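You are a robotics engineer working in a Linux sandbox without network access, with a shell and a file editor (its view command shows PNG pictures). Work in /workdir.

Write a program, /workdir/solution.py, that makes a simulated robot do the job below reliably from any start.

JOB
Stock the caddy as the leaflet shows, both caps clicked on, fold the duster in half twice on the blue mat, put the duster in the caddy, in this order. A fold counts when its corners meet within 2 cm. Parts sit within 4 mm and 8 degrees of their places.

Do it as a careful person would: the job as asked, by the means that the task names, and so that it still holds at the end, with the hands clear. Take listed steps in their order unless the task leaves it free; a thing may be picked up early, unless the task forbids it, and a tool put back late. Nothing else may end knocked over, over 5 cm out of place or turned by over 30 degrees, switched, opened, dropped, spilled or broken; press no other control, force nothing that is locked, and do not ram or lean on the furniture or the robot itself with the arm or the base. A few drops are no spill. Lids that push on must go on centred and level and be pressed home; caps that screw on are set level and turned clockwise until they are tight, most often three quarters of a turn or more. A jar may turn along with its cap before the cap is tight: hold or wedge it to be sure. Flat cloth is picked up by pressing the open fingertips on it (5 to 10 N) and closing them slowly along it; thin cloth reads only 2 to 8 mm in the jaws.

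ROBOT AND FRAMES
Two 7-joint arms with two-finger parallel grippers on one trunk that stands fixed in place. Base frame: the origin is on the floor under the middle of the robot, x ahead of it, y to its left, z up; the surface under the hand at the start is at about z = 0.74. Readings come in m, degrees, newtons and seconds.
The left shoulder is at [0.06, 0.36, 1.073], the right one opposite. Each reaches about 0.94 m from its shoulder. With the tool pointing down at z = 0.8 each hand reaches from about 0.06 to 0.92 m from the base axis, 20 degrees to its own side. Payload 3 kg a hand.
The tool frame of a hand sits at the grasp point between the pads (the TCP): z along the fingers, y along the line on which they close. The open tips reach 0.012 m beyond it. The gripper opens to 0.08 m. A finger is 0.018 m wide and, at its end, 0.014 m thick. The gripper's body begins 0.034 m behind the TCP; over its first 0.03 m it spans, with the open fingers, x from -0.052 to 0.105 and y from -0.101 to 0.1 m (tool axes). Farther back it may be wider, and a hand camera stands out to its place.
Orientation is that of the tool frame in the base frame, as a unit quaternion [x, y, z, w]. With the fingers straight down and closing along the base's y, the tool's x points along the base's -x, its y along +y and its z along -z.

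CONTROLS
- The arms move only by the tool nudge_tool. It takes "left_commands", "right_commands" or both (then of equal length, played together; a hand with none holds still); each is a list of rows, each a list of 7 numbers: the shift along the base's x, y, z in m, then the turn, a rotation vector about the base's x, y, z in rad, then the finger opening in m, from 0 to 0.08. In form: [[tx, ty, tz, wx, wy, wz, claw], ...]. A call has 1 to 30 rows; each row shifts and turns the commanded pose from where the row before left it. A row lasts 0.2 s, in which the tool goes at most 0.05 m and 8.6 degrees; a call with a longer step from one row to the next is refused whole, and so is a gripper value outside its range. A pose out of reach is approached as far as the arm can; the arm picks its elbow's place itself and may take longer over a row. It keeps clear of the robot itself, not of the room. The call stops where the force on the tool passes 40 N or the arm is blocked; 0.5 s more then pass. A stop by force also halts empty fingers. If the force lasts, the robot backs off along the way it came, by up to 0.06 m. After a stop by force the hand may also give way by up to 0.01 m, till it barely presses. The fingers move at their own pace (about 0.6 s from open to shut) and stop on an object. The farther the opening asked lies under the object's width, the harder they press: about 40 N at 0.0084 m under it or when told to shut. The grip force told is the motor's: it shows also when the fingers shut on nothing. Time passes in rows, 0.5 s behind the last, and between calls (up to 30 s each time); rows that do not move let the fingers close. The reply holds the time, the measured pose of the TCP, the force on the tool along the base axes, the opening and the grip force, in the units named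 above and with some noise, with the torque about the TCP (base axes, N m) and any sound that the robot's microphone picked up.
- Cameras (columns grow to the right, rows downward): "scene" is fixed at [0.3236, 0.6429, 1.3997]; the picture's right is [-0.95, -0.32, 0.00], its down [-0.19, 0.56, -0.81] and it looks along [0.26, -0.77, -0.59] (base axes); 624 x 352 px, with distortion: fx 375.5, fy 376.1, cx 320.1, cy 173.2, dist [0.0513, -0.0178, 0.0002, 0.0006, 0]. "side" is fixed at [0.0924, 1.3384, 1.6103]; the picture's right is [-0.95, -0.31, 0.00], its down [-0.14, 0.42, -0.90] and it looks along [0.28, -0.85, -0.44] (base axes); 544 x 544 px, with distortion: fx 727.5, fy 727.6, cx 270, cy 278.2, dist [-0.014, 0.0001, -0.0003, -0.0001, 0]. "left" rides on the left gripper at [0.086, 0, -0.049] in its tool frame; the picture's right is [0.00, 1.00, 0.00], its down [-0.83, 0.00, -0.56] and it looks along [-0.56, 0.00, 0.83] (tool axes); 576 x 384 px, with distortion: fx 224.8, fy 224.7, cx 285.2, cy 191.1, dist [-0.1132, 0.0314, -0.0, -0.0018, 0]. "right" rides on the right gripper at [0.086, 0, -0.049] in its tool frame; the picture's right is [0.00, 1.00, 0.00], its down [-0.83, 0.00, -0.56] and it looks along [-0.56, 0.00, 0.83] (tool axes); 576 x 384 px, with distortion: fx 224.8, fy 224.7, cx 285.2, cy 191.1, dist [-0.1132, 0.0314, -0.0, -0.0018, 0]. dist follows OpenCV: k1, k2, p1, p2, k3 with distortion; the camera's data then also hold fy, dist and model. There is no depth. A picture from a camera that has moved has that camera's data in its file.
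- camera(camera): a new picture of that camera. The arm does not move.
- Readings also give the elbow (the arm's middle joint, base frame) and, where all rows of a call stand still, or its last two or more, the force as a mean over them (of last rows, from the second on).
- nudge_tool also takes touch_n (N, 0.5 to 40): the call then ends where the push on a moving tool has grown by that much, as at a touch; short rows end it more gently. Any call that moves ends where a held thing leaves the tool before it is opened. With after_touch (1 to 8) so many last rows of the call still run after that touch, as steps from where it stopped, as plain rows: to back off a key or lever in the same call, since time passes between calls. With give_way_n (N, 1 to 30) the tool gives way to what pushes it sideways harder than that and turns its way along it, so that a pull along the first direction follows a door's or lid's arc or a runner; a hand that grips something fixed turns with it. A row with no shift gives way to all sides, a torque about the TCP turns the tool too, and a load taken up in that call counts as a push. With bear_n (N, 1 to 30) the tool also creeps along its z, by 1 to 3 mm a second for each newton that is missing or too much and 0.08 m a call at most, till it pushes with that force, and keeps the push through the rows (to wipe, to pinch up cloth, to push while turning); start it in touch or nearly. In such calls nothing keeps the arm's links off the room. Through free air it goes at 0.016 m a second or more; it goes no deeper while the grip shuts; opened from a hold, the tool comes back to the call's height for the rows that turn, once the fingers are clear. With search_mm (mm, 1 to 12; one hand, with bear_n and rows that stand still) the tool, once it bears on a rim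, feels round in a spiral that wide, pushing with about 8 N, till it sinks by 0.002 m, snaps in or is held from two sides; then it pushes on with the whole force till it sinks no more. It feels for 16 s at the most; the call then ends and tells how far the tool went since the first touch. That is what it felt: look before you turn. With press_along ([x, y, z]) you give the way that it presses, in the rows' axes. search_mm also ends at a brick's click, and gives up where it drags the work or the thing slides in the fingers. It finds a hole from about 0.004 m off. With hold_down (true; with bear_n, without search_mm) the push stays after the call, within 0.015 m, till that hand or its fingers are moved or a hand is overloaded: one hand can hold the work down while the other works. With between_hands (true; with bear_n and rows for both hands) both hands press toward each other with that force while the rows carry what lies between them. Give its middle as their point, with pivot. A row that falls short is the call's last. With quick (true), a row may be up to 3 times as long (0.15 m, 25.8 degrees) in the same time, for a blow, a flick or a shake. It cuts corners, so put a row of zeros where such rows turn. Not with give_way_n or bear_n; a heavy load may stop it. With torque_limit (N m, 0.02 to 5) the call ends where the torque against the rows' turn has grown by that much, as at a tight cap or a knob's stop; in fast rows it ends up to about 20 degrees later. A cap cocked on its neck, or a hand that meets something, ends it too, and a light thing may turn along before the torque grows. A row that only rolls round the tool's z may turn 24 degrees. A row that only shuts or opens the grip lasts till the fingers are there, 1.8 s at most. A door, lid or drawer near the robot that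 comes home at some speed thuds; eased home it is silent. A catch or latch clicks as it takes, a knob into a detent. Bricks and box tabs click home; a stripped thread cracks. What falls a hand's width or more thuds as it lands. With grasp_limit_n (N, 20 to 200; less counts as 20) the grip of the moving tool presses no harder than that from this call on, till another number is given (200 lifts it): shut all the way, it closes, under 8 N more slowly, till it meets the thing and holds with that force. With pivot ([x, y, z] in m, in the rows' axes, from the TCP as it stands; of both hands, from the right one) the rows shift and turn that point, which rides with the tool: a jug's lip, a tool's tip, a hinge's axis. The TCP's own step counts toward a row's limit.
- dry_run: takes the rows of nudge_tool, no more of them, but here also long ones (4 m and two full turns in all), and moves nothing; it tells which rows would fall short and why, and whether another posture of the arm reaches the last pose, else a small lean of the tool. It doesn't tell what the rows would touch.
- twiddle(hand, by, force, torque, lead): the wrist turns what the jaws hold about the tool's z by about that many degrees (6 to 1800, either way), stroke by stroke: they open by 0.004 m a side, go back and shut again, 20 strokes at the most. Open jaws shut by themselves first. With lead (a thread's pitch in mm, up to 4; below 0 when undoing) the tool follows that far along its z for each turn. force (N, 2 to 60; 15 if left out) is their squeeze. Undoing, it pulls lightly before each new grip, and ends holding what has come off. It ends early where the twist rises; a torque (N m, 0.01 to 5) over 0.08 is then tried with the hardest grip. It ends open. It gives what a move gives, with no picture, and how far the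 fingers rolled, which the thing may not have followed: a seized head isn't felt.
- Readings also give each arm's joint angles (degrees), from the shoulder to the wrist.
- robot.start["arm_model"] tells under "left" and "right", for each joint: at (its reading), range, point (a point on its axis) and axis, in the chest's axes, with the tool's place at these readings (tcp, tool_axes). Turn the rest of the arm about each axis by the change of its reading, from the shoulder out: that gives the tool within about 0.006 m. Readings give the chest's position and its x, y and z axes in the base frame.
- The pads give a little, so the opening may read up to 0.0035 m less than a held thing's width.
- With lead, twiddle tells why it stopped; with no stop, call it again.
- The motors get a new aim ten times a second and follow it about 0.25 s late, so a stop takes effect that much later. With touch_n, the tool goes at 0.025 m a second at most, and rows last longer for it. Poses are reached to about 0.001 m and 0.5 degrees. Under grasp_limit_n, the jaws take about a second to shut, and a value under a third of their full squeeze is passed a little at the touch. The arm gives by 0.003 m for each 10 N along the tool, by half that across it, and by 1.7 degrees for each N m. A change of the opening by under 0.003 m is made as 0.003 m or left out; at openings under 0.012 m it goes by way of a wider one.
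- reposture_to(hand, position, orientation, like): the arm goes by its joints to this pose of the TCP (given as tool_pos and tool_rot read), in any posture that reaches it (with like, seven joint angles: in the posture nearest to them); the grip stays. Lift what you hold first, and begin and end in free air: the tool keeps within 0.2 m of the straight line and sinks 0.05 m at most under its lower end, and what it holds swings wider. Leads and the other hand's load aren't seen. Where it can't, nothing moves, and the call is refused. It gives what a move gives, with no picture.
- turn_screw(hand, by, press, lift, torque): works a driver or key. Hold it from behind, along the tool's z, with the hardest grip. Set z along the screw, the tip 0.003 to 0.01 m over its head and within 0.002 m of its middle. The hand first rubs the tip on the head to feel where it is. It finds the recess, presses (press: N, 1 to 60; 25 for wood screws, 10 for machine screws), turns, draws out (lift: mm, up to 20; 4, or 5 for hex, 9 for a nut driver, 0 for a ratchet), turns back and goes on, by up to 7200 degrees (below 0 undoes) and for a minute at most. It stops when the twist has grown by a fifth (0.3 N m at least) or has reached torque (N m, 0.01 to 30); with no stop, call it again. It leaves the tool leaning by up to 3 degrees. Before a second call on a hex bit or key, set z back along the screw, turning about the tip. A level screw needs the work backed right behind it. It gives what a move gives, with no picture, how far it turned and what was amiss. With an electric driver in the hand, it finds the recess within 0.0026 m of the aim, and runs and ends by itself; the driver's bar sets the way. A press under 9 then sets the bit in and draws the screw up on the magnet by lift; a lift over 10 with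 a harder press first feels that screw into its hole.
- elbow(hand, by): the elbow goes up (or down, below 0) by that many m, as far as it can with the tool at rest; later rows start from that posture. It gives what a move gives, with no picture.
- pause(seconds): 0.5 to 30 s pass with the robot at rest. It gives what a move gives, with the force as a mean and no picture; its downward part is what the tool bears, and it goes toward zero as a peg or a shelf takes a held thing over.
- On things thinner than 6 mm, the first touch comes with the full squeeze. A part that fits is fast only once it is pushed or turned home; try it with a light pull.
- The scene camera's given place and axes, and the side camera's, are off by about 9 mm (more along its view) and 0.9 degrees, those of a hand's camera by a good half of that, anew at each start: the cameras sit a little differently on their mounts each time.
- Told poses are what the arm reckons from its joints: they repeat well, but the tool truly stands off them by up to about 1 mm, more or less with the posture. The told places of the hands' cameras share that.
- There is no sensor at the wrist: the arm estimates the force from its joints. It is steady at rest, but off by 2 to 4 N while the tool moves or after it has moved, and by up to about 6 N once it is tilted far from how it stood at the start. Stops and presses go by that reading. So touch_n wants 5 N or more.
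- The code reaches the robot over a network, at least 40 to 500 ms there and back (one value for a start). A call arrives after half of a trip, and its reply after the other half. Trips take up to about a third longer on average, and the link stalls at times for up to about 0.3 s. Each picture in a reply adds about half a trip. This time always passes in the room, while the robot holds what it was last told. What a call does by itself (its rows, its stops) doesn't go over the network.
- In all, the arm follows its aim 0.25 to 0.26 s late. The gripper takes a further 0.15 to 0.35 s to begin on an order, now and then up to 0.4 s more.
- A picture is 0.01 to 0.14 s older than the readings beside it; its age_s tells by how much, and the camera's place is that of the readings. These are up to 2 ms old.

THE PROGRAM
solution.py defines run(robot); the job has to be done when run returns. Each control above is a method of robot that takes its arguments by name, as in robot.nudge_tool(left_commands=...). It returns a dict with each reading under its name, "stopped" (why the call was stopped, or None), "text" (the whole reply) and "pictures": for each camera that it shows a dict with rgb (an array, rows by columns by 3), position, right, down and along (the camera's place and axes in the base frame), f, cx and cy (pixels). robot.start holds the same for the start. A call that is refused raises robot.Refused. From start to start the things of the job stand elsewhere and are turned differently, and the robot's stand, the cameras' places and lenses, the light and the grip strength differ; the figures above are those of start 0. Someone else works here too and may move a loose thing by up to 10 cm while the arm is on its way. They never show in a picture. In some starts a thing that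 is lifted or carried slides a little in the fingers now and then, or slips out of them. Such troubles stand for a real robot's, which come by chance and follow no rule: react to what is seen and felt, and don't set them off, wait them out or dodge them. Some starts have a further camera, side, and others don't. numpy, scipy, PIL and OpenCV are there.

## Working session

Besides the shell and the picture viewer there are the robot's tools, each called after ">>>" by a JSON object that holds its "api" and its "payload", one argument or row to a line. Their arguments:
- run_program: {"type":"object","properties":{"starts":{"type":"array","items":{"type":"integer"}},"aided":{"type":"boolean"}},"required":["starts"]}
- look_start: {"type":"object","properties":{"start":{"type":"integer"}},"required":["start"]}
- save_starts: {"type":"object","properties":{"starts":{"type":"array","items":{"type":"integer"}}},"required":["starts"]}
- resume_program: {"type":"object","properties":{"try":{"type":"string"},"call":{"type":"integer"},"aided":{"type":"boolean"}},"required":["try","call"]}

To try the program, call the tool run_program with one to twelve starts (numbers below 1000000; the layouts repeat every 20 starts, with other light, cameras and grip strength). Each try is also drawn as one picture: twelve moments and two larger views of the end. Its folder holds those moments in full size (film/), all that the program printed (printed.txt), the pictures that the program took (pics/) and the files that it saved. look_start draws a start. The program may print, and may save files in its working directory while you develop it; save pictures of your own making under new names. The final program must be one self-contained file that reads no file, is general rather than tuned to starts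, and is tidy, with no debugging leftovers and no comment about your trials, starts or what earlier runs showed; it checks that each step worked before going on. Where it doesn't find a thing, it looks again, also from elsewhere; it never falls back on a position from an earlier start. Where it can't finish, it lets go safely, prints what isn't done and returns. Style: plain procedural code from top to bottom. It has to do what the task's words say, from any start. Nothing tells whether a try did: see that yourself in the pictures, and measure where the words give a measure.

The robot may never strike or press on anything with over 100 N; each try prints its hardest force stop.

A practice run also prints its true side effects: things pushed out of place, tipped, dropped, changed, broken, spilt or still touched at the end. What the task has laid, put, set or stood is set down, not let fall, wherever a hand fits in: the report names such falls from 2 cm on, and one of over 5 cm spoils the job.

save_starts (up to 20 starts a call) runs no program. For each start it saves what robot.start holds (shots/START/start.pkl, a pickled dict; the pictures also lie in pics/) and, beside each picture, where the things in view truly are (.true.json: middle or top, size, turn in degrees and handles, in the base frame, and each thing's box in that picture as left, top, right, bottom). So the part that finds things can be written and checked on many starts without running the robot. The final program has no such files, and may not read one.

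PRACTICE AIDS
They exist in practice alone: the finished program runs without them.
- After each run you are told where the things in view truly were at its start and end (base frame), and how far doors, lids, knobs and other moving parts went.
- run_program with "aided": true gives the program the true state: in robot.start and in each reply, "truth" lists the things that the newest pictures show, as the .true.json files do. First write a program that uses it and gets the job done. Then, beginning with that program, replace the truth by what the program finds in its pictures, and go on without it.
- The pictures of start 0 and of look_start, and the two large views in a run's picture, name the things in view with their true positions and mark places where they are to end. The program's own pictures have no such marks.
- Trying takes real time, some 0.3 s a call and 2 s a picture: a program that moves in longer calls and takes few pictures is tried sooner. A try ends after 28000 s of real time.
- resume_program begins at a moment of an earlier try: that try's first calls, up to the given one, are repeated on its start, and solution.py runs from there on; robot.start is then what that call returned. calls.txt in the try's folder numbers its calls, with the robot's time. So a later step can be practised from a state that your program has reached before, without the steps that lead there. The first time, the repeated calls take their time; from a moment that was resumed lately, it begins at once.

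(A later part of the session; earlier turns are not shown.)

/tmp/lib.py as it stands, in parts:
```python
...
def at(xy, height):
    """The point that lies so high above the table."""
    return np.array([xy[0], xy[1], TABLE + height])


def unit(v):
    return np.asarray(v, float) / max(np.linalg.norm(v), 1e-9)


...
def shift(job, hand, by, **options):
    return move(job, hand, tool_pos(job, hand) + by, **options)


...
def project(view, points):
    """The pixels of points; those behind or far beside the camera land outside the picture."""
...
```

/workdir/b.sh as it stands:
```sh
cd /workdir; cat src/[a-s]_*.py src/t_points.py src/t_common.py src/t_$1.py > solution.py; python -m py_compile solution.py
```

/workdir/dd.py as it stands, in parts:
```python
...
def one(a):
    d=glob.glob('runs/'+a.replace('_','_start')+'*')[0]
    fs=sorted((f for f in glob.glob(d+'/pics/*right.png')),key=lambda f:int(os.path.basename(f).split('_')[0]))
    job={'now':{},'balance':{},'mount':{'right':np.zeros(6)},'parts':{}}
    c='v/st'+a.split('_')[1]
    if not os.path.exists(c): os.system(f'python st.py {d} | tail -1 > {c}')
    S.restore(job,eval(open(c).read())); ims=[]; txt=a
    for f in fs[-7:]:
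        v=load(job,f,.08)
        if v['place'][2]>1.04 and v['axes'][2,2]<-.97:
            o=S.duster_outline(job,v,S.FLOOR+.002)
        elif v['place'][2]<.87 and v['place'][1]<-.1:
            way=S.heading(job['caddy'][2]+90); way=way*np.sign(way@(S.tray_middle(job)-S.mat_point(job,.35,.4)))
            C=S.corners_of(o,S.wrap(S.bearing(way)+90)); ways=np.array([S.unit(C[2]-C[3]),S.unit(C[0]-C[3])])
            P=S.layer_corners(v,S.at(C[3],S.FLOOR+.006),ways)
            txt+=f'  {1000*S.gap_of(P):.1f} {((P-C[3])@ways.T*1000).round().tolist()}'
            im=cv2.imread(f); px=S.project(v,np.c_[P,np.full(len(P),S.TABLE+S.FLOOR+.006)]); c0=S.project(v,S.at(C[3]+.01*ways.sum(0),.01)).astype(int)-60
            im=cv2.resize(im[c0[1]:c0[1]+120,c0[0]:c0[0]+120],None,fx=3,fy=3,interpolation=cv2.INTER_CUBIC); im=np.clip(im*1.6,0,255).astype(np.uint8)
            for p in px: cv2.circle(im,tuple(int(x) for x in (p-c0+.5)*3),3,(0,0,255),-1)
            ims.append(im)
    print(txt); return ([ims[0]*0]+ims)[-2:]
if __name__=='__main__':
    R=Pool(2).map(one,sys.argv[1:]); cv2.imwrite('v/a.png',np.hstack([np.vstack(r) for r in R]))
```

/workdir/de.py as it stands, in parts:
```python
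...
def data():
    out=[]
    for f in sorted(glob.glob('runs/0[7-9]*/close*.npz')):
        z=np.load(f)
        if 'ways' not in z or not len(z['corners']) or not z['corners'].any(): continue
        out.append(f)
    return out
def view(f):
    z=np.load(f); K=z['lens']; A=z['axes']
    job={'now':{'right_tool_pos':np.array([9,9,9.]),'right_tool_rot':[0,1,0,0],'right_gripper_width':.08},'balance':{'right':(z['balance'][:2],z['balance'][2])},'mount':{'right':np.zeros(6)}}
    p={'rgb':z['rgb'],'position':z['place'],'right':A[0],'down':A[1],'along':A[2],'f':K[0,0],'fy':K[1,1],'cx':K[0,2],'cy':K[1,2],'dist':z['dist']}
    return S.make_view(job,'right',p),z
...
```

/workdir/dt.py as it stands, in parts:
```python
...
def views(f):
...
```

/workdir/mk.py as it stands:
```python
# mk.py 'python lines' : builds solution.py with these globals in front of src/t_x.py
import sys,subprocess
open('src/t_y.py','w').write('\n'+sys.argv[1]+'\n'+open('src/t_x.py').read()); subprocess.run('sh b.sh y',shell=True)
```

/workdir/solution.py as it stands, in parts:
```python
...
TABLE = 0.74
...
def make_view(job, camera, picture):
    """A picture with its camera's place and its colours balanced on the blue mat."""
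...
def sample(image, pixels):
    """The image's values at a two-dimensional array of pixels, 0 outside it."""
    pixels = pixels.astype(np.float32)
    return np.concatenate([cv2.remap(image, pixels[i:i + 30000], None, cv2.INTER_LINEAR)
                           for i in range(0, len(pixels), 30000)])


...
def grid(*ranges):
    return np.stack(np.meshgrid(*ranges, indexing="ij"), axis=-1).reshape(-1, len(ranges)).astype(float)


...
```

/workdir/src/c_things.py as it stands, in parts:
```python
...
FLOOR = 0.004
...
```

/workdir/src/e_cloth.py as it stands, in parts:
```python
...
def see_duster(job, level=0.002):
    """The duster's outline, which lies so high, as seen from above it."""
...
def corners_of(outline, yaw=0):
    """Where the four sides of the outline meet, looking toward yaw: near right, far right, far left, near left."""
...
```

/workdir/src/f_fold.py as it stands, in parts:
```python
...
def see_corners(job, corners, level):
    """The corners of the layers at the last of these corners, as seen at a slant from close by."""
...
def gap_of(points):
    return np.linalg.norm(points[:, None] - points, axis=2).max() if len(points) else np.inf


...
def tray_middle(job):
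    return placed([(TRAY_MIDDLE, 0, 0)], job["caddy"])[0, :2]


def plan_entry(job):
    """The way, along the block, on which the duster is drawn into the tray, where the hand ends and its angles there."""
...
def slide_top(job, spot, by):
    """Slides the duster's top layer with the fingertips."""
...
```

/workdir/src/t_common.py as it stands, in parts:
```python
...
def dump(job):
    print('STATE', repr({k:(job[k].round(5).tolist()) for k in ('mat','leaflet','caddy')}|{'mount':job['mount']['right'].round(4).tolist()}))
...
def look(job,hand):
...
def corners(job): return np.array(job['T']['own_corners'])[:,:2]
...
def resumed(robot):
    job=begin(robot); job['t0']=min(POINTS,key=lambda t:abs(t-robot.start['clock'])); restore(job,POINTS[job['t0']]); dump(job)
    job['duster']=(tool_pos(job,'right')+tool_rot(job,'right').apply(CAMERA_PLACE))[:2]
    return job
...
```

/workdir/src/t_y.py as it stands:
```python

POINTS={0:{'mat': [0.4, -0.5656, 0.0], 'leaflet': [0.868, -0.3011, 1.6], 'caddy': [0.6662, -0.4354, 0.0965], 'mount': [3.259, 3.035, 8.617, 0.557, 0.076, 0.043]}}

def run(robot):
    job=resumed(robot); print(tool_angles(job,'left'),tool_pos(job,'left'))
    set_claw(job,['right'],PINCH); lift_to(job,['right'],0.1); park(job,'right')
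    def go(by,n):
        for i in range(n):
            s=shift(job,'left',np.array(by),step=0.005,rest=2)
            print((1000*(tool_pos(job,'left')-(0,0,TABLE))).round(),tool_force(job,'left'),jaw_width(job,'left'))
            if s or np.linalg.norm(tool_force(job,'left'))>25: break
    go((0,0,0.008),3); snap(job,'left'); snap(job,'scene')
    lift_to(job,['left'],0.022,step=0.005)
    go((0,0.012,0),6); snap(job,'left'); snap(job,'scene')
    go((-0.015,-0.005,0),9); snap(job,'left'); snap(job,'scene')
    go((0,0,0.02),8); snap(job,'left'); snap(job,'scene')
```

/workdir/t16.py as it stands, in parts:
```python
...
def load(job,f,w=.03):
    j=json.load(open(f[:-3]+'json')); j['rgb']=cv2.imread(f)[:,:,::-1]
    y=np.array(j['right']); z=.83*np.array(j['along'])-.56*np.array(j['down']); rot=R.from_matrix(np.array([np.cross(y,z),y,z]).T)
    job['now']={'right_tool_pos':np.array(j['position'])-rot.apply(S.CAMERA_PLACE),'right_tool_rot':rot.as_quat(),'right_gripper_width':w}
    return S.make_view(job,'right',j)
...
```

View /workdir/v/a.png

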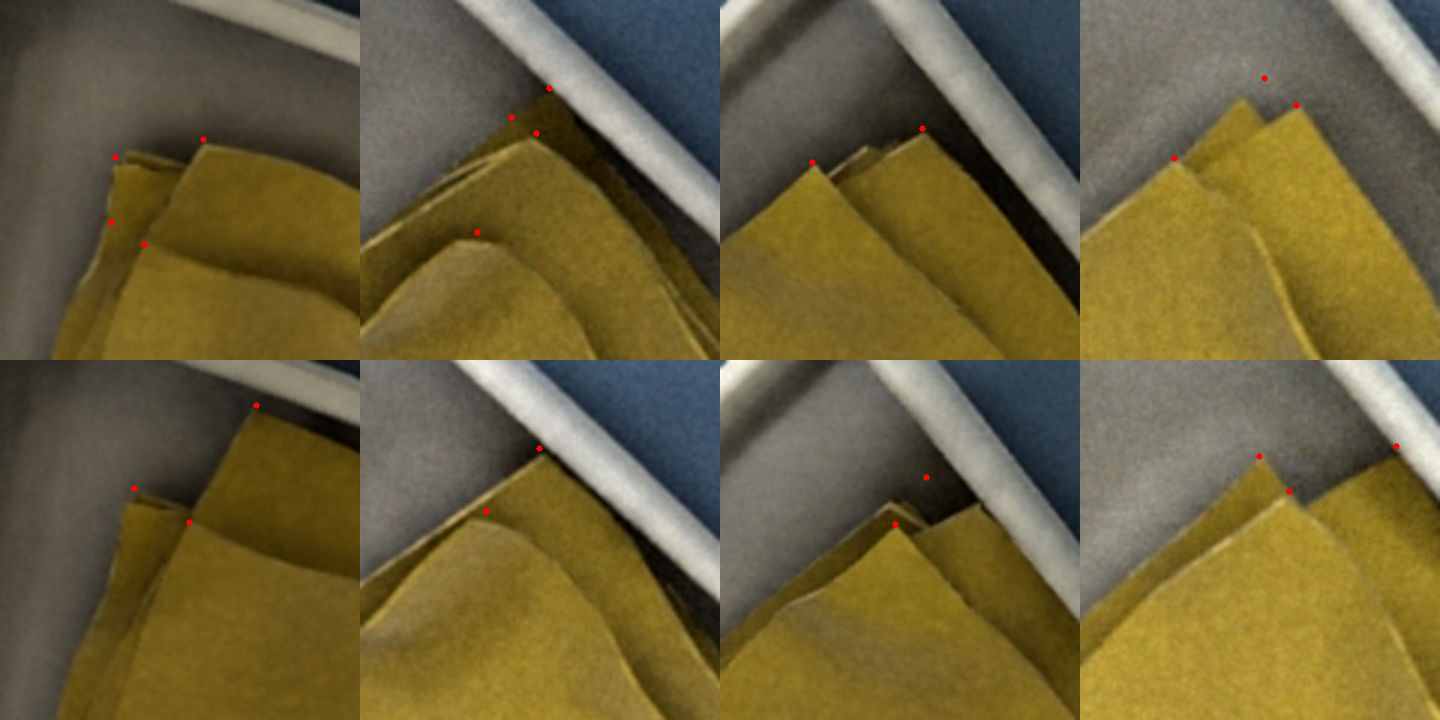

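```bash
cd /workdir && cat > de3.py <<'EOF'
import sys,inspect,pickle,numpy as np,solution as S,de
from multiprocessing import Pool
src=inspect.getsource(S.layer_corners); funs=[]
for a in sys.argv[1:]:
    s=src
    for r in filter(None,a.split(';;')):
        x,y=r.split('=>'); assert x in s,x; s=s.replace(x,y)
    g=dict(S.__dict__); exec(s,g); funs.append(g['layer_corners'])
def one(f):
    v,z=de.view(f); C=z['corners']; q=v['place']+(C-v['place'])*((S.TABLE+z['level']-v['place'][2])/(C[:,2]-v['place'][2]))[:,None]
    P=[fn(v,S.at(z['c'],z['level']),z['ways']) for fn in funs]
    return f,float(z['level'])>.007,1000*S.gap_of(C[:,:2]),1000*S.gap_of(C),1000*S.gap_of(q[:,:2]),[min(99,1000*S.gap_of(p)) for p in P],P,C,q,z['ways'],z['c']
if __name__=='__main__':
    R=Pool(2).map(one,de.data()); pickle.dump(R,open('v/de3.pkl','wb'))
    for k,a in enumerate(sys.argv[1:]):
        print(a,'within3',sum(abs(r[5][k]-r[4])<3 for r in R),'of',len(R),'over5',sum(r[5][k]-r[4]>5 for r in R),'under5',sum(r[5][k]-r[4]<-5 for r in R))
        for tray in (1,0):
            T=[r for r in R if r[1]==tray]
            print('  tray' if tray else '  mat',len(T),' | '.join(f"{th}: {sum(r[5][k]<=th for r in T)} xy{sum(r[5][k]<=th and r[2]>20 for r in T)} 3d{sum(r[5][k]<=th and r[3]>20 for r in T)}" for th in (12,14,15,16,17,18,19,21,23)))
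EOF
time python de3.py '' '0.6 * np.median=>0.7 * np.median' '0.6 * np.median=>0.78 * np.median'
```

```text
 within3 79 of 149 over5 4 under5 46
  tray 92 12: 28 xy3 3d7 | 14: 32 xy4 3d9 | 15: 38 xy5 3d11 | 16: 46 xy5 3d11 | 17: 51 xy6 3d12 | 18: 57 xy6 3d13 | 19: 59 xy6 3d13 | 21: 67 xy8 3d19 | 23: 72 xy9 3d22
  mat 57 12: 32 xy7 3d8 | 14: 34 xy7 3d8 | 15: 38 xy7 3d9 | 16: 41 xy7 3d9 | 17: 43 xy7 3d10 | 18: 44 xy7 3d10 | 19: 47 xy7 3d11 | 21: 49 xy7 3d11 | 23: 53 xy9 3d15
0.6 * np.median=>0.7 * np.median within3 77 of 149 over5 11 under5 46
  tray 92 12: 31 xy5 3d9 | 14: 35 xy7 3d11 | 15: 39 xy7 3d12 | 16: 46 xy8 3d14 | 17: 54 xy8 3d14 | 18: 57 xy8 3d14 | 19: 58 xy8 3d14 | 21: 66 xy9 3d19 | 23: 70 xy10 3d22
  mat 57 12: 29 xy6 3d7 | 14: 32 xy6 3d7 | 15: 37 xy6 3d8 | 16: 39 xy6 3d8 | 17: 40 xy6 3d8 | 18: 41 xy6 3d8 | 19: 44 xy6 3d9 | 21: 48 xy7 3d11 | 23: 54 xy10 3d16
0.6 * np.median=>0.78 * np.median within3 70 of 149 over5 14 under5 45
  tray 92 12: 32 xy4 3d7 | 14: 38 xy5 3d8 | 15: 40 xy5 3d9 | 16: 47 xy6 3d11 | 17: 53 xy6 3d11 | 18: 55 xy6 3d11 | 19: 58 xy6 3d11 | 21: 63 xy7 3d15 | 23: 70 xy10 3d21
  mat 57 12: 32 xy6 3d9 | 14: 35 xy7 3d10 | 15: 40 xy7 3d11 | 16: 42 xy7 3d11 | 17: 44 xy7 3d11 | 18: 44 xy7 3d11 | 19: 48 xy7 3d12 | 21: 48 xy7 3d12 | 23: 51 xy10 3d15
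real	1m9.176s
user	2m5.545s
sys	0m8.173s
```

```bash
cd /workdir && python - <<'EOF'
import pickle,numpy as np,cv2,de,solution as S
R=pickle.load(open('v/de3.pkl','rb')); ims=[]
for f,tray,xy,d,qq,e,P,C,q,W,c in R:
    if tray and e[0]<=19 and d>19.5:
        nm=f[6:].replace('start','').replace('/close0',':')[:-4]
        print(nm,'est %.0f xy %.0f 3d %.0f'%(e[0],xy,d),np.c_[(C[:,:2]-c)@W.T*1000,(C[:,2]-.744)*1000].round().astype(int).tolist(),((P[0]-c)@W.T*1000).round().astype(int).tolist())
        v,z=de.view(f); im=z['rgb'][:,:,::-1]; c0=S.project(v,S.at(c+.01*W.sum(0),.01)).astype(int)-60
        im=cv2.resize(im[c0[1]:c0[1]+120,c0[0]:c0[0]+120],None,fx=2.4,fy=2.4,interpolation=cv2.INTER_CUBIC); im=np.clip(im*(230/np.percentile(im,99)),0,255).astype(np.uint8)
        for p in S.project(v,C): cv2.circle(im,tuple(int(x) for x in (p-c0+.5)*2.4),2,(255,0,0),-1)
        for p in S.project(v,np.c_[P[0],np.full(len(P[0]),.75)]): cv2.circle(im,tuple(int(x) for x in (p-c0+.5)*2.4),2,(0,0,255),-1)
        cv2.putText(im,nm,(2,12),0,.45,(255,255,255)); ims.append(im)
while len(ims)%5: ims.append(ims[0]*0)
cv2.imwrite('v/a.png',np.vstack([np.hstack(ims[i:i+5]) for i in range(0,len(ims),5)]))
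EOF
```

```text
72_203:3 est 11 xy 16 3d 25 [[32, -1, 1], [19, 2, 22], [15, 0, 11], [31, 2, 7]] [[13, 6], [15, 9], [15, 0], [24, 6]]
72_211:7 est 5 xy 14 3d 20 [[15, 7, 15], [28, 2, 8], [17, 9, 20], [18, 2, 1]] [[15, 13], [15, 19]]
72_213:2 est 14 xy 28 3d 32 [[11, -2, 3], [32, 8, 7], [5, 2, 21], [12, 2, 1]] [[5, 9], [9, -4]]
72_213:3 est 14 xy 26 3d 34 [[11, -3, 2], [35, 4, 6], [12, -2, 29], [12, 1, 1]] [[10, -5], [11, 9], [15, 8]]
72_214:3 est 9 xy 25 3d 30 [[8, 2, 4], [34, 3, 4], [8, 4, 20], [11, 3, 1]] [[8, 0], [11, 9]]
79_404:2 est 12 xy 12 3d 29 [[14, -5, 10], [13, 1, 1], [10, 7, 29], [7, 0, 19]] [[11, 7], [18, -4]]
79_404:4 est 16 xy 24 3d 25 [[16, 4, 1], [10, 13, 6], [7, 8, 12], [6, 25, 7]] [[6, 26], [10, 10]]
79_410:4 est 5 xy 13 3d 20 [[7, -9, 1], [3, 1, 2], [7, -8, 16], [11, -9, 18]] [[3, -5], [6, -8]]
80_422:5 est 10 xy 12 3d 23 [[13, 4, 17], [9, 4, 7], [9, 14, 14], [19, 7, 28]] [[9, 6], [10, 16]]
80_424:4 est 4 xy 21 3d 21 [[15, -9, 5], [12, -15, 1], [7, 4, 4], [9, 5, 1]] [[12, -13], [14, -9]]
80_431:3 est 14 xy 9 3d 20 [[1, 7, 20], [3, 9, 1], [4, 2, 1], [1, -1, 4]] [[0, -2], [1, 13]]
80_431:5 est 0 xy 21 3d 26 [[5, 17, 20], [20, 3, 5], [9, 4, 3], [13, 8, 2]] [[8, 3]]
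80_444:2 est 18 xy 19 3d 25 [[12, 9, 1], [24, 7, 1], [8, 15, 17], [16, -2, 7]] [[10, 17], [15, 0]]
```

View /workdir/v/a.png

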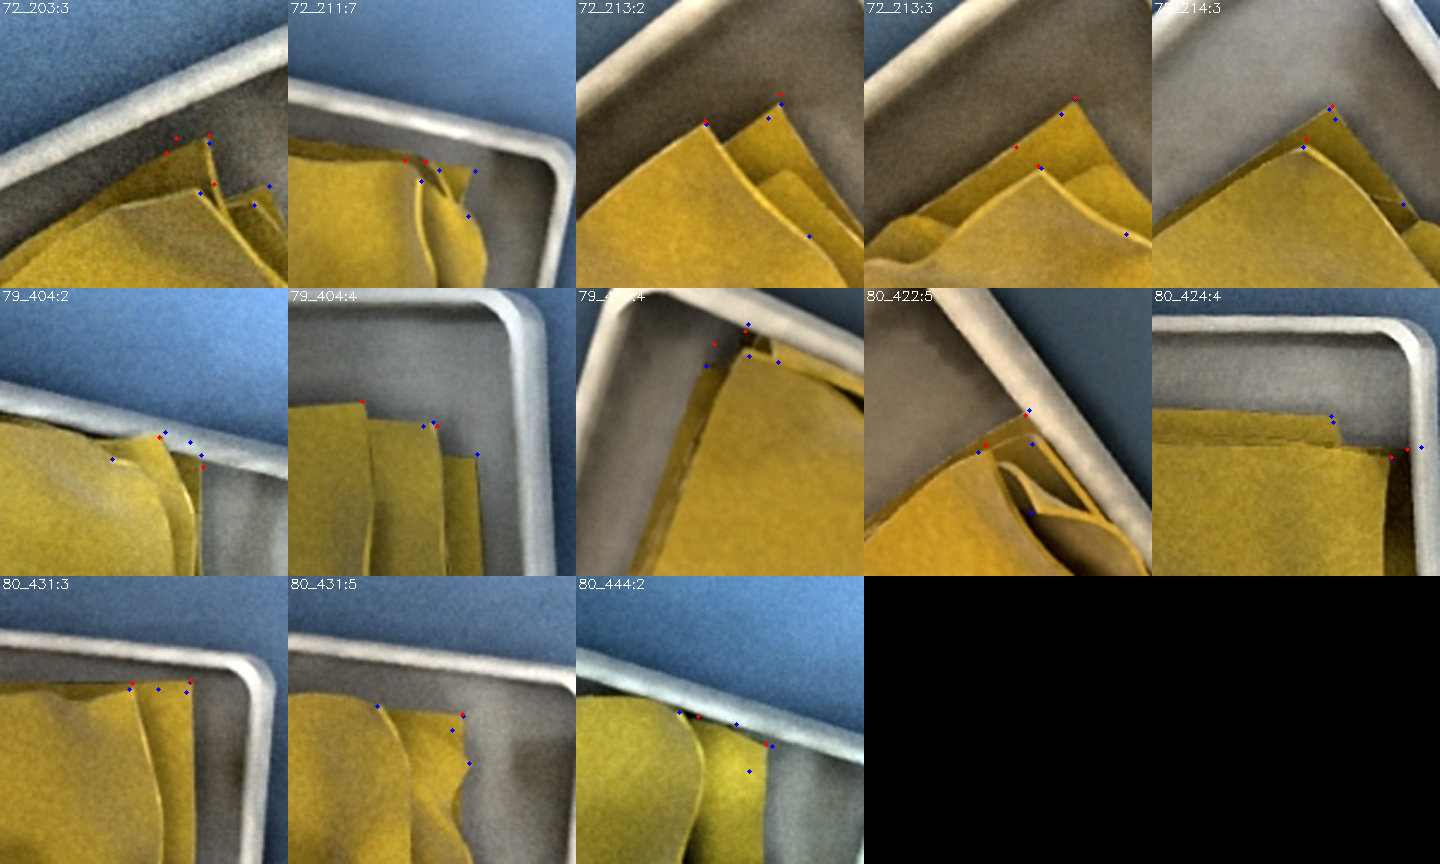

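```bash
cd /workdir && python - <<'EOF'
import pickle,numpy as np,solution as S
R=pickle.load(open('v/de3.pkl','rb')); print(S.FLOOR)
T=[(e[0],(C[:,2].max()-.744)*1000,xy,d) for f,tray,xy,d,qq,e,P,C,q,W,c in R if tray and e[0]<=19]
print(' '.join('h%.0f(e%.0f %.0f/%.0f)'%(h,e,xy,d) for e,h,xy,d in sorted(T,key=lambda t:t[1])))
T=[(e[0],(C[:,2].max()-.74)*1000,xy,d) for f,tray,xy,d,qq,e,P,C,q,W,c in R if not tray and e[0]<=23]
print(' '.join('h%.0f(e%.0f %.0f/%.0f)'%(h,e,xy,d) for e,h,xy,d in sorted(T,key=lambda t:t[1])))
EOF
grep -n "def look_from" -A22 src/*.py | cut -d- -f3- | head -40; grep -n "def travel" -A32 src/*.py | cut -d- -f3-
```

```text
0.004
h5(e12 17/17) h5(e17 16/16) h5(e4 21/21) h6(e16 15/15) h6(e5 4/6) h7(e13 14/14) h7(e10 9/9) h7(e6 11/11) h8(e14 12/13) h9(e4 5/8) h9(e16 15/15) h9(e16 15/15) h10(e16 13/16) h10(e5 6/11) h10(e15 13/15) h11(e9 11/11) h11(e10 8/8) h11(e15 15/18) h11(e7 17/17) h11(e11 10/13) h11(e0 7/10) h11(e10 12/13) h11(e4 15/16) h12(e10 10/12) h12(e8 12/12) h12(e16 24/25) h12(e17 18/18) h12(e12 14/15) h12(e17 17/18) h13(e17 14/15) h13(e16 16/18) h13(e16 15/16) h13(e9 13/17) h13(e18 15/16) h13(e17 16/16) h14(e6 11/13) h15(e5 12/15) h15(e17 11/17) h15(e11 12/16) h15(e16 14/16) h16(e8 8/15) h16(e18 17/18) h16(e16 11/16) h17(e18 19/25) h17(e15 17/19) h17(e10 19/19) h18(e5 13/20) h20(e5 14/20) h20(e9 25/30) h20(e14 9/20) h20(e0 21/26) h21(e14 28/32) h22(e11 16/25) h25(e19 19/19) h28(e10 12/23) h29(e14 26/34) h29(e12 12/29) h30(e16 13/19) h30(e14 11/19)
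h3(e0 14/14) h4(e6 18/18) h4(e0 22/22) h5(e8 14/14) h5(e7 11/12) h5(e0 16/16) h6(e8 12/12) h6(e6 9/10) h7(e13 13/13) h7(e15 14/16) h7(e3 16/17) h7(e11 13/13) h8(e0 17/17) h8(e15 13/15) h8(e15 13/13) h9(e9 7/11) h9(e7 16/16) h9(e11 13/15) h9(e0 18/18) h10(e0 33/34) h10(e18 19/20) h10(e0 9/12) h10(e16 15/17) h10(e17 19/20) h11(e14 11/14) h11(e22 32/32) h11(e4 9/12) h11(e0 21/22) h11(e0 22/22) h11(e0 15/16) h11(e11 8/11) h12(e18 16/16) h12(e0 22/23) h13(e10 14/17) h13(e15 18/20) h13(e15 12/16) h13(e0 9/15) h13(e9 7/14) h14(e0 32/33) h14(e5 9/12) h14(e10 12/14) h15(e4 11/18) h15(e18 20/21) h15(e12 10/17) h16(e18 14/19) h18(e20 14/20) h18(e16 14/21) h18(e21 17/20) h18(e22 18/21) h18(e23 26/31) h18(e22 19/24) h20(e6 33/37) h20(e6 14/21)
src/d_stock.py:123:def look_from(job, xy, height, yaw, lean=0.0):
    """A picture of the right hand's camera from about this pose, drawn toward the open mat where need be."""
    points, inward = obstacles(job), unit(mat_point(job, 0.15, 0.35) - xy[:2])
    for k in range(16):
        place = at(xy[:2] + 0.015 * k * inward, height)
        if room_around(job, "right", place, (yaw, lean), OPEN, points) > 0.015 and spare_reach("right", place, (yaw, lean)) > 0:
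            break
    travel(job, "right", place, (yaw, lean))
    return look(job, "right")


def best_angles(job, place, opening, but, leans, lift):
    """The yaw and lean with which the right hand has most room at a place and above it."""
    points = obstacles(job, but)
    points = points[np.linalg.norm(points[:, :2] - place[:2], axis=1) < 0.35]
    yaw_now, outward = tool_angles(job, "right")[0], middle_yaw("right", place) - 45

    def merit(angles):
        reach = min(spare_reach("right", place + rise * UP, angles) for rise in (0, lift))
        if reach < 0:
            return reach - 1
        room = min(room_around(job, "right", place + rise * UP, angles, opening, points) for rise in (0, lift / 2, lift))
        from_duster = clearance("right", place, angles, opening, job["heap"])
src/d_stock.py:94:def travel(job, hand, goal, angles, claw=None):
    """Goes up, across and down to the goal, on a way that keeps clear of everything; returns why it stopped."""
    angles = np.append(angles, [0, 0])[:3]
    start, start_angles, points = tool_pos(job, hand), tool_angles(job, hand), obstacles(job)
    inward = unit(mat_point(job, 0.1, 0.35) - (start + goal)[:2] / 2)
    ways = []
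    for extra, aside in ((0, 0), (0.05, 0), (0, 0.07), (0.1, 0), (0.05, 0.07), (0.05, 0.14), (0.16, 0), (0.22, 0.07)):
        height = min(max(start[2], goal[2], TABLE + 0.13) + extra, max(start[2], goal[2], TABLE + 0.36)) - TABLE
        way = [(at(start, height), start_angles), (at(goal, height), angles), (goal, angles)]
        if aside:
            way[1:1] = [(at(start[:2] + aside * inward, height), start_angles), (at(goal[:2] + aside * inward, height), angles)]
        gaps = [room_around(job, hand, first + k * (last - first), first_angles + k * (last_angles - first_angles), OPEN, points)
                for (first, first_angles), (last, last_angles) in zip(way, way[1:-1]) for k in np.linspace(0, 1, 13)]
        ways.append((min(gaps), way))
        if min(gaps) >= min(0.012, gaps[0] - 0.002, gaps[-1] - 0.002):
            break
    return follow(job, {hand: max(ways, key=lambda way: way[0])[1]}, claw=claw, rest=1) or tuck_elbow(job, hand)


def park(job, hand):
    """Takes a hand out of the other's way."""
    if hand == "left":
        place = at((max(0.45, job["mat"][0] + 0.1), max(mat_point(job, 0, MAT_SIZE[1])[1] + 0.22, 0.38)), 0.3)
    else:
        place = at((0.45, job["mat"][1] + 0.14), 0.3)
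    if np.linalg.norm(tool_pos(job, hand) - place) > 0.05:
        travel(job, hand, place, -70 if hand == "left" else 45)


def look_from(job, xy, height, yaw, lean=0.0):
    """A picture of the right hand's camera from about this pose, drawn toward the open mat where need be."""
    points, inward = obstacles(job), unit(mat_point(job, 0.15, 0.35) - xy[:2])
    for k in range(16):
```

```bash
cd /workdir && sed -n 1,75p src/c_things.py; for r in 087_start513 087_start517 087_start510 080_start422 080_start431 080_start444 072_start203 072_start214 086_start509; do echo $r $(tail -1 runs/$r/calls.txt) $(grep camera runs/$r/calls.txt | tail -4 | cut -d' ' -f1); done
```

```text
# ---------------------------------------------------------------- the things on the mat

MAT_SIZE = np.array([0.692, 0.717])
LEAFLET_HALF = 0.21
LEAFLET_RISE = np.array([0.134, 0.0, 0.265])     # from the foot of the board to its top

# The caddy's frame: the middle of the block with the holes, x away from the tray.
BLOCK_HALF = (0.032, 0.092)
BLOCK_TOP = 0.024
FLOOR = 0.004
TRAY_MIDDLE = -0.124
HOLES = [(0.066, 0.0168), (0.015, 0.0138), (-0.031, 0.0108), (-0.072, 0.0098)]     # y and radius

# In the leaflet's order, lengths in mm. bands: colour, from, to, radius; walls: from, to, radius;
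# rings (edges on the near side) and crowns (edges on the far side): height, radius;
# faintest: the least rating of its colours in the shade of the caddy.
PARTS = {
    "screen spray": {
        "hole": 0, "radius": 16, "height": 96, "grip": 64, "faintest": 0.08,
        "bands": [("teal", 53, 68, 16), ("white", 28, 48, 16), ("white", 80, 93, 5)],
        "walls": [(4, 64, 16.1), (76, 82, 9.5), (85, 94, 6)],
        "rings": [(1, 15.5), (26, 16), (50, 16), (74.2, 9.5)], "crowns": [(96, 5.5)]},
    "spray cap": {
        "on": "screen spray", "seat": 74, "radius": 12.5, "height": 26, "grip": 17, "faintest": 0.2,
        "bands": [("orange", 8, 22, 11), ("orange", 26, 26, -7)],
        "walls": [(2, 24, 12.5)], "rings": [(0, 12.5), (25.8, 11.8)], "crowns": [(25.5, 12.1)]},
    "swab tube": {
        "hole": 1, "radius": 13, "height": 71, "grip": 54, "faintest": 0.15,
        "bands": [("green", 31, 57, 13), ("white", 64, 70, 8)],
        "walls": [(4, 60, 13.1), (64, 68, 10.7)], "rings": [(1, 12.5), (28, 13), (60, 13)], "crowns": []},
    "tube cap": {
        "on": "swab tube", "seat": 62, "radius": 13.5, "height": 17, "grip": 14, "faintest": 0.2,
        "bands": [("green", 6, 14, 12), ("green", 17, 17, -8)],
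        "walls": [(2, 15, 13.5)], "rings": [(0, 13.5), (16.8, 12.8)], "crowns": [(16.5, 13.1)]},
    "dusting brush": {
        "hole": 2, "radius": 10, "height": 75, "grip": 44, "faintest": 0.22,
        "bands": [("red", 12, 36, 10), ("black", 56, 70, 8)],
        "walls": [(4, 46, 10)], "rings": [(1, 9.5), (40, 10)], "crowns": []},
    "key cleaner": {
        "hole": 3, "radius": 9, "height": 80, "grip": 58, "faintest": 0.03,
        "bands": [("lilac", 22, 52, 9), ("white", 63, 77, 7)],
        "walls": [(4, 77, 9)], "rings": [(0, 8.5), (58, 9)], "crowns": [(80, 7.7)]},
}


def find_mat(views, rough=None):
    """The mat's near right corner and its yaw."""
    def border(inset):
        ahead, across = np.linspace(0.03, 0.33, 8), np.linspace(0.03, MAT_SIZE[1] - 0.03, 16)
        return np.vstack([grid(inset, across, 0), grid(ahead, inset, 0), grid(ahead, MAT_SIZE[1] - inset, 0)])

    def pattern(insets):
        return [("blue", border(np.array(insets))), ("not blue", border(-np.array(insets)))]

    if rough is None:
        rough, _ = find_pattern(views, pattern([0.02]), (0.4, -0.5, 0), (0.36, 0.36, 16), (0.02, 0.02, 4), 1)
    return find_pattern(views, pattern([0.003, 0.008, 0.016]), rough, (0.024, 0.024, 4), (0.006, 0.006, 1), 2)


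def on_mat(job, points):
    """Points as distances from the mat's near edge and from its right edge."""
    mat = job["mat"]
    return (np.asarray(points)[..., :2] - mat[:2]) @ np.array([heading(mat[2]), heading(mat[2] + 90)]).T


def mat_point(job, ahead, left):
    return placed([(ahead, left, 0)], job["mat"])[0, :2]


def in_caddy(job, points):
    """Points in the caddy's frame."""
    caddy = job["caddy"]
    return (np.asarray(points)[..., :2] - caddy[:2]) @ np.array([heading(caddy[2]), heading(caddy[2] + 90)]).T
087_start513 509 1184.2 s nudge_tool 494 502 505 507
087_start517 419 1054.8 s nudge_tool 404 412 415 417
087_start510 292 688.6 s nudge_tool 276 285 287 290
080_start422 847 2022.4 s nudge_tool 827 839 842 845
080_start431 643 1564.0 s nudge_tool 635 637 639 641
080_start444 326 823.2 s nudge_tool 317 319 321 324
072_start203 269 636.1 s nudge_tool 254 262 265 267
072_start214 221 575.8 s nudge_tool 206 214 217 219
086_start509 297 678.7 s nudge_tool 282 290 293 295
```

```bash
cd /workdir && cat > src/t_x.py <<'EOF'

def run(robot):
    import pickle
    job=resumed(robot); job['duster']=tray_middle(job); out=[]; rng=np.random.default_rng(int(job['t0']))
    outline=see_duster(job,FLOOR+.002); corners=corners_of(outline, plan_entry(job)[2][0])
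    ways=np.array([unit(corners[2]-corners[3]),unit(corners[0]-corners[3])])
    for i,(sp,by) in enumerate((((.02,.06),(0,.007)),((.06,.02),(.007,0)),((.04,.04),(-.007,-.007)),((.05,.03),(-.003,-.01)),((.04,.04),(.005,.012)),(0,0))):
        found=see_corners(job,corners,FLOOR+.006); V=[]
        for k in range(3):
            if k: shift(job,'right',np.append(0.014*ways.sum(0),0),rest=1)
            v=look(job,'right'); V.append({'rgb':job['rgb'],**{n:v[n] for n in ('place','axes','lens','dist')}})
        C=np.array(job['T']['own_corners']); print('   ',np.c_[(C[:,:2]-corners[3])@ways.T*1000,(C[:,2]-.744)*1000].round().astype(int).tolist())
        out.append(dict(V=V,C=C,c=corners[3],ways=ways,found=found,balance=job['balance']['right']))
        pickle.dump(out,open('stereo.pkl','wb'))
        if sp: slide_top(job,corners[3]+(np.array(sp)+.008)@ways,np.array(by)@ways)
    print(' '*1500)
EOF
st(){ grep -m1 ^STATE runs/$1/printed.txt | cut -d' ' -f2-; }
grep -E "^263 " runs/072_start203/calls.txt; grep -E "^215 " runs/072_start214/calls.txt; grep -E "^320 " runs/080_start444/calls.txt; grep -E "^291 " runs/086_start509/calls.txt
python mk.py "POINTS={620:$(st 072_start203),560:$(st 072_start214),805:$(st 080_start444),665:$(cat v/st509)}"
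```

```text
263 624.8 s nudge_tool
215 563.8 s nudge_tool
320 811.2 s nudge_tool
291 667.1 s nudge_tool
```

>>> {"api": "resume_program", "payload": {
  "try": "072_start203",
  "call": 263,
  "aided": true
}}

```text
start 203: the program ran to its end; ended at 725 s after 75 calls; force stops 1, the hardest at 40 N; side effects: none; picture: runs/093_start203/film.png
truly, at the start (base frame, m): screen spray middle [0.723, -0.201, 0.788], turned -55.0 degrees; swab tube middle [0.868, -0.382, 0.775], turned -39.0 degrees; dusting brush middle [0.623, -0.211, 0.777], turned -85.0 degrees; key cleaner middle [0.758, -0.328, 0.78], turned -106.0 degrees; spray cap middle [0.605, -0.152, 0.753], turned 168.0 degrees; tube cap middle [0.56, -0.218, 0.748], turned -87.0 degrees; duster middle [0.589, 0.046, 0.76], its own corners [[0.56, 0.029, 0.741], [0.615, -0.031, 0.741], [0.54, -0.003, 0.757], [0.647, 0.125, 0.748]], 23% lying open; blue mat top [0.747, -0.158, 0.74], turned -90.0 degrees; caddy top [0.542, -0.386, 0.744], turned -90.0 degrees; caddy middle [0.574, -0.386, 0.752], turned -90.0 degrees; keyboard middle [0.29, -0.708, 1.044], turned 180.0 degrees; postal box lid flap middle [0.602, 0.3, 0.741], turned to 0.0 degrees (shut 90.0, open 0.0)
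truly, at the end (base frame, m): screen spray middle [0.667, -0.318, 0.792], turned -58.0 degrees; swab tube middle [0.667, -0.371, 0.779], turned 29.0 degrees; dusting brush middle [0.666, -0.416, 0.781], turned 60.0 degrees; key cleaner middle [0.667, -0.458, 0.784], turned -95.0 degrees; spray cap middle [0.667, -0.318, 0.831], turned 165.0 degrees; tube cap middle [0.667, -0.371, 0.815], turned 76.0 degrees; duster middle [0.536, -0.382, 0.749], its own corners [[0.478, -0.32, 0.745], [0.461, -0.327, 0.759], [0.459, -0.324, 0.752], [0.474, -0.319, 0.75]], 26% lying open; blue mat top [0.747, -0.158, 0.74], turned -90.0 degrees; caddy top [0.542, -0.385, 0.744], turned -90.0 degrees; caddy middle [0.574, -0.386, 0.752], turned -90.0 degrees; postal box right lid wing middle [0.49, 0.394, 0.741], turned to 0.0 degrees (shut 90.0, open 0.0); postal box right back ear middle [0.48, 0.5, 0.741], turned to 0.0 degrees (shut 90.0, open 0.0); postal box lid middle [0.602, 0.397, 0.741], turned to 0.0 degrees (shut 90.0, open 0.0); postal box back wall middle [0.602, 0.499, 0.741], turned to -0.0 degrees (shut 90.0, open 0.0); postal box lid flap middle [0.602, 0.3, 0.741], turned to 0.0 degrees (shut 90.0, open 0.0); postal box right side middle [0.48, 0.607, 0.741], turned to 0.0 degrees (shut 90.0, open 0.0)
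truly, parts that move: postal box lid flap turns from 90 (shut) to 0 (open) degrees: 0 at the start, 0 to 0 on the way, 0 at the end; postal box right lid wing turns from 90 (shut) to 0 (open) degrees: 0 at the start, 0 to 0 on the way, 0 at the end; postal box right back ear turns from 90 (shut) to 0 (open) degrees: 0 at the start, 0 to 0 on the way, 0 at the end; postal box lid turns from 90 (shut) to 0 (open) degrees: 0 at the start, 0 to 0 on the way, 0 at the end; postal box back wall turns from 90 (shut) to 0 (open) degrees: -0 at the start, -0 to -0 on the way, -0 at the end; postal box right side turns from 90 (shut) to 0 (open) degrees: 0 at the start, 0 to 0 on the way, 0 at the end; postal box left lid wing turns from 90 (shut) to 0 (open) degrees: 0 at the start, 0 to 0 on the way, 0 at the end; postal box left back ear turns from 90 (shut) to 0 (open) degrees: 0 at the start, 0 to 0 on the way, 0 at the end
STATE {'mat': [0.4, -0.5164, 0.0], 'leaflet': [0.86, -0.0964, -3.6], 'caddy': [0.66529, -0.38573, -0.04031], 'mount': [1.4213, 1.8053, 0.103, -0.0526, 0.2259, -0.1436]}
SEE 1 626.5 0.25 0.77 (477 -321 5) (465 -327 26) (461 -325 15) (477 -324 11) Q [[477 -455] [607 -450] [614 -309] [460 -327]] [131. 141. 154. 129.] [13, 16, 4, 3, 12, 16]
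GAP 1 8.7 xy 16 3d 25
    [[17, -3, 1], [4, 1, 22], [1, -1, 11], [17, 0, 7]]
GAP 2 23.0 xy 18 3d 26
    [[17, -3, 1], [3, 4, 22], [-1, 1, 11], [15, 0, 7]]
GAP 3 8.4 xy 14 3d 22
    [[18, -4, 1], [8, 0, 20], [5, -2, 11], [16, -1, 8]]
GAP 4 6.9 xy 20 3d 26
    [[18, -4, 1], [-1, -2, 18], [-2, -5, 8], [16, -2, 7]]
GAP 5 4.0 xy 24 3d 27
    [[18, -5, 1], [-5, -9, 13], [-5, -11, 4], [13, -6, 4]]
GAP 6 6.0 xy 19 3d 23
    [[18, -4, 1], [0, 1, 15], [-1, -3, 8], [14, -6, 6]]
```

>>> {"api": "resume_program", "payload": {
  "try": "080_start444",
  "call": 320,
  "aided": true
}}

```text
start 444: the program ran to its end; ended at 908 s after 75 calls; force stops 2, the hardest at 40 N; side effects: none; picture: runs/094_start444/film.png
truly, at the start (base frame, m): screen spray middle [0.437, -0.24, 0.788], turned 23.0 degrees; swab tube middle [0.598, -0.274, 0.775], turned 95.0 degrees; dusting brush middle [0.524, -0.213, 0.777], turned 43.0 degrees; key cleaner middle [0.531, -0.341, 0.78], turned -100.0 degrees; spray cap middle [0.22, -0.231, 0.753], turned -96.0 degrees; tube cap middle [0.243, -0.134, 0.748], turned 131.0 degrees; duster middle [0.455, 0.002, 0.76], its own corners [[0.42, -0.008, 0.741], [0.476, -0.066, 0.741], [0.437, -0.082, 0.772], [0.509, 0.114, 0.742]], 24% lying open; blue mat top [0.547, -0.157, 0.74], turned -90.0 degrees; caddy top [0.342, -0.386, 0.744], turned -90.0 degrees; caddy middle [0.374, -0.386, 0.752], turned -90.0 degrees; caddy leaflet middle [0.755, -0.204, 0.873], turned -96.0 degrees; keyboard middle [0.09, -0.708, 1.044], turned -180.0 degrees
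truly, at the end (base frame, m): screen spray middle [0.465, -0.321, 0.792], turned -19.0 degrees; swab tube middle [0.467, -0.371, 0.779], turned 152.0 degrees; dusting brush middle [0.466, -0.416, 0.781], turned -170.0 degrees; key cleaner middle [0.466, -0.457, 0.784], turned 177.0 degrees; spray cap middle [0.465, -0.321, 0.831], turned -98.0 degrees; tube cap middle [0.467, -0.371, 0.815], turned -27.0 degrees; duster middle [0.333, -0.382, 0.749], its own corners [[0.258, -0.334, 0.745], [0.268, -0.33, 0.745], [0.255, -0.344, 0.759], [0.258, -0.325, 0.751]], 26% lying open; blue mat top [0.547, -0.157, 0.74], turned -90.0 degrees; caddy top [0.342, -0.385, 0.744], turned -90.0 degrees; caddy middle [0.374, -0.385, 0.752], turned -90.0 degrees; postal box lid middle [0.402, 0.397, 0.741], turned to 0.0 degrees (shut 90.0, open 0.0); postal box left lid wing middle [0.514, 0.394, 0.741], turned to 0.0 degrees (shut 90.0, open 0.0); postal box left back ear middle [0.524, 0.5, 0.741], turned to 0.0 degrees (shut 90.0, open 0.0); postal box lid flap middle [0.402, 0.3, 0.741], turned to 0.0 degrees (shut 90.0, open 0.0); postal box right lid wing middle [0.29, 0.394, 0.741], turned to 0.0 degrees (shut 90.0, open 0.0); box leaflet middle [0.726, 0.565, 0.873], turned -90.0 degrees
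truly, parts that move: postal box lid flap turns from 90 (shut) to 0 (open) degrees: 0 at the start, 0 to 0 on the way, 0 at the end; postal box lid turns from 90 (shut) to 0 (open) degrees: 0 at the start, 0 to 0 on the way, 0 at the end; postal box left lid wing turns from 90 (shut) to 0 (open) degrees: 0 at the start, 0 to 0 on the way, 0 at the end; postal box right lid wing turns from 90 (shut) to 0 (open) degrees: 0 at the start, 0 to 0 on the way, 0 at the end; postal box left back ear turns from 90 (shut) to 0 (open) degrees: 0 at the start, 0 to 0 on the way, 0 at the end; postal box back wall turns from 90 (shut) to 0 (open) degrees: -0 at the start, -0 to -0 on the way, -0 at the end; postal box right back ear turns from 90 (shut) to 0 (open) degrees: 0 at the start, 0 to 0 on the way, 0 at the end
.77 (257 -337 5) (268 -331 5) (254 -344 21) (258 -325 11) Q [[286 -469] [411 -439] [390 -299] [244 -331]] [128. 141. 150. 145.] [12, 7, 19, 12, 11, 19]
GAP 1 17.8 xy 19 3d 25
    [[12, 10, 1], [24, 7, 1], [7, 16, 17], [15, -1, 7]]
GAP 2 0.0 xy 21 3d 27
    [[11, 12, 1], [23, 9, 1], [6, 20, 18], [14, 4, 8]]
STOP 851.5 stopped in row 2 (right hand): the force on the tool passed its limit at 40 N (t [([0.3217, -0.3423, 0.7624], [0.204, -0.338, 1.365], [13.2, 11.9, -7.7, 164.8, 9.4, 23.4, -4.4])]
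GAP 3 0.0 xy 20 3d 25
    [[12, 11, 1], [24, 8, 1], [7, 17, 16], [14, 2, 7]]
GAP 4 0.0 xy 17 3d 24
    [[11, 8, 1], [24, 7, 1], [8, 13, 18], [13, -2, 7]]
GAP 5 0.0 xy 19 3d 26
    [[11, 3, 1], [24, 6, 1], [8, 12, 20], [13, -6, 9]]
STOP 898.5 stopped in row 2 (right hand): the force on the tool passed its limit at 40 N (t [([0.3084, -0.3662, 0.7633], [0.2151, -0.3478, 1.3599], [9.1, 14.0, -8.8, 160.5, 3.2, 35.8, -3.2])]
GAP 6 21.6 xy 19 3d 24
    [[13, 7, 1], [24, 6, 1], [8, 16, 15], [15, -1, 7]]
```

```bash
cd /workdir; cat > sx.py <<'EOF'
import glob,pickle,sys,time,numpy as np,cv2,solution as S
from solution import *
def mk(z,bal):
    K=z['lens']; A=z['axes']
    job={'now':{'right_tool_pos':np.array([9,9,9.]),'right_tool_rot':[0,1,0,0],'right_gripper_width':.08},'balance':{'right':bal},'mount':{'right':np.zeros(6)}}
    return S.make_view(job,'right',{'rgb':z['rgb'],'position':z['place'],'right':A[0],'down':A[1],'along':A[2],'f':K[0,0],'fy':K[1,1],'cx':K[0,2],'cy':K[1,2],'dist':z['dist']})
def sweep2(views,place,win=4):
    steps,heights=np.arange(-0.03,0.03,0.0005),np.arange(0,0.04,0.001)
    eye=views[0]['place']
    rays=(at(place,0.012)+np.c_[grid(steps,steps),np.zeros(len(steps)**2)]-eye).reshape(len(steps),len(steps),3)
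    points=eye+rays*((TABLE+heights-eye[2])/rays[0,0,2])[:,None,None,None]
    det=[]
    for v in views:
        l=np.log(v['smooth']+8); l=np.dstack([l[...,:2].mean(2),.3*l[...,2]]); det.append(l-cv2.GaussianBlur(l,(0,0),2.5))
    a=sample(det[0],project(views[0],points[0])); b=np.array([sample(det[1],project(views[1],p)) for p in points])
    box=lambda x:ndimage.gaussian_filter(x.sum(-1),win,axes=(-2,-1))
    ncc=2*box(a*b)/(box(a*a)+box(b*b)+1e-4)
    yellow=sample(views[0]['masks']['yellow'],project(views[0],points[0]))
    return ncc,points,heights,yellow,sample(views[0]['smooth'],project(views[0],points[0]))
if __name__=='__main__':
    cols=[]
    for f in sorted(glob.glob('runs/*/stereo.pkl')):
        for d in pickle.load(open(f,'rb'))[0:6:2]:
            V=[mk(z,d['balance']) for z in d['V']]; col=[]
            for pair in ((0,1),(1,2)):
                t=time.time(); ncc,pts,H,yel,rgb=sweep2([V[i] for i in pair],d['c']+.01*d['ways'].sum(0))
                h=H[ncc.argmax(0)]; im=cv2.applyColorMap((h/.04*255).astype(np.uint8),cv2.COLORMAP_TURBO); im[ncc.max(0)<.7]=0
                rgb=np.clip(rgb[...,::-1]*1.5,0,255).astype(np.uint8); eye=V[pair[0]]['place']
                two=[cv2.resize(x,None,fx=2,fy=2) for x in (rgb,im)]
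                for C in d['C']:
                    q=eye+(C-eye)*(.752-eye[2])/(C[2]-eye[2]); p=((q[:2]-d['c']-.01*d['ways'].sum(0)+.03)/.00025).astype(int)[::-1]
                    for x in two: cv2.circle(x,tuple(map(int,p)),3,(255,255,255),1)
                    cv2.circle(two[0],tuple(map(int,p)),2,cv2.applyColorMap(np.uint8([[(C[2]-.74)/.04*255]]),cv2.COLORMAP_TURBO)[0,0].tolist(),-1)
                col+=two
            cols.append(np.vstack(col))
    print(time.time()-t); cv2.imwrite('v/a.png',np.hstack(cols))
EOF
python sx.py
```

```text
0.13334393501281738
```

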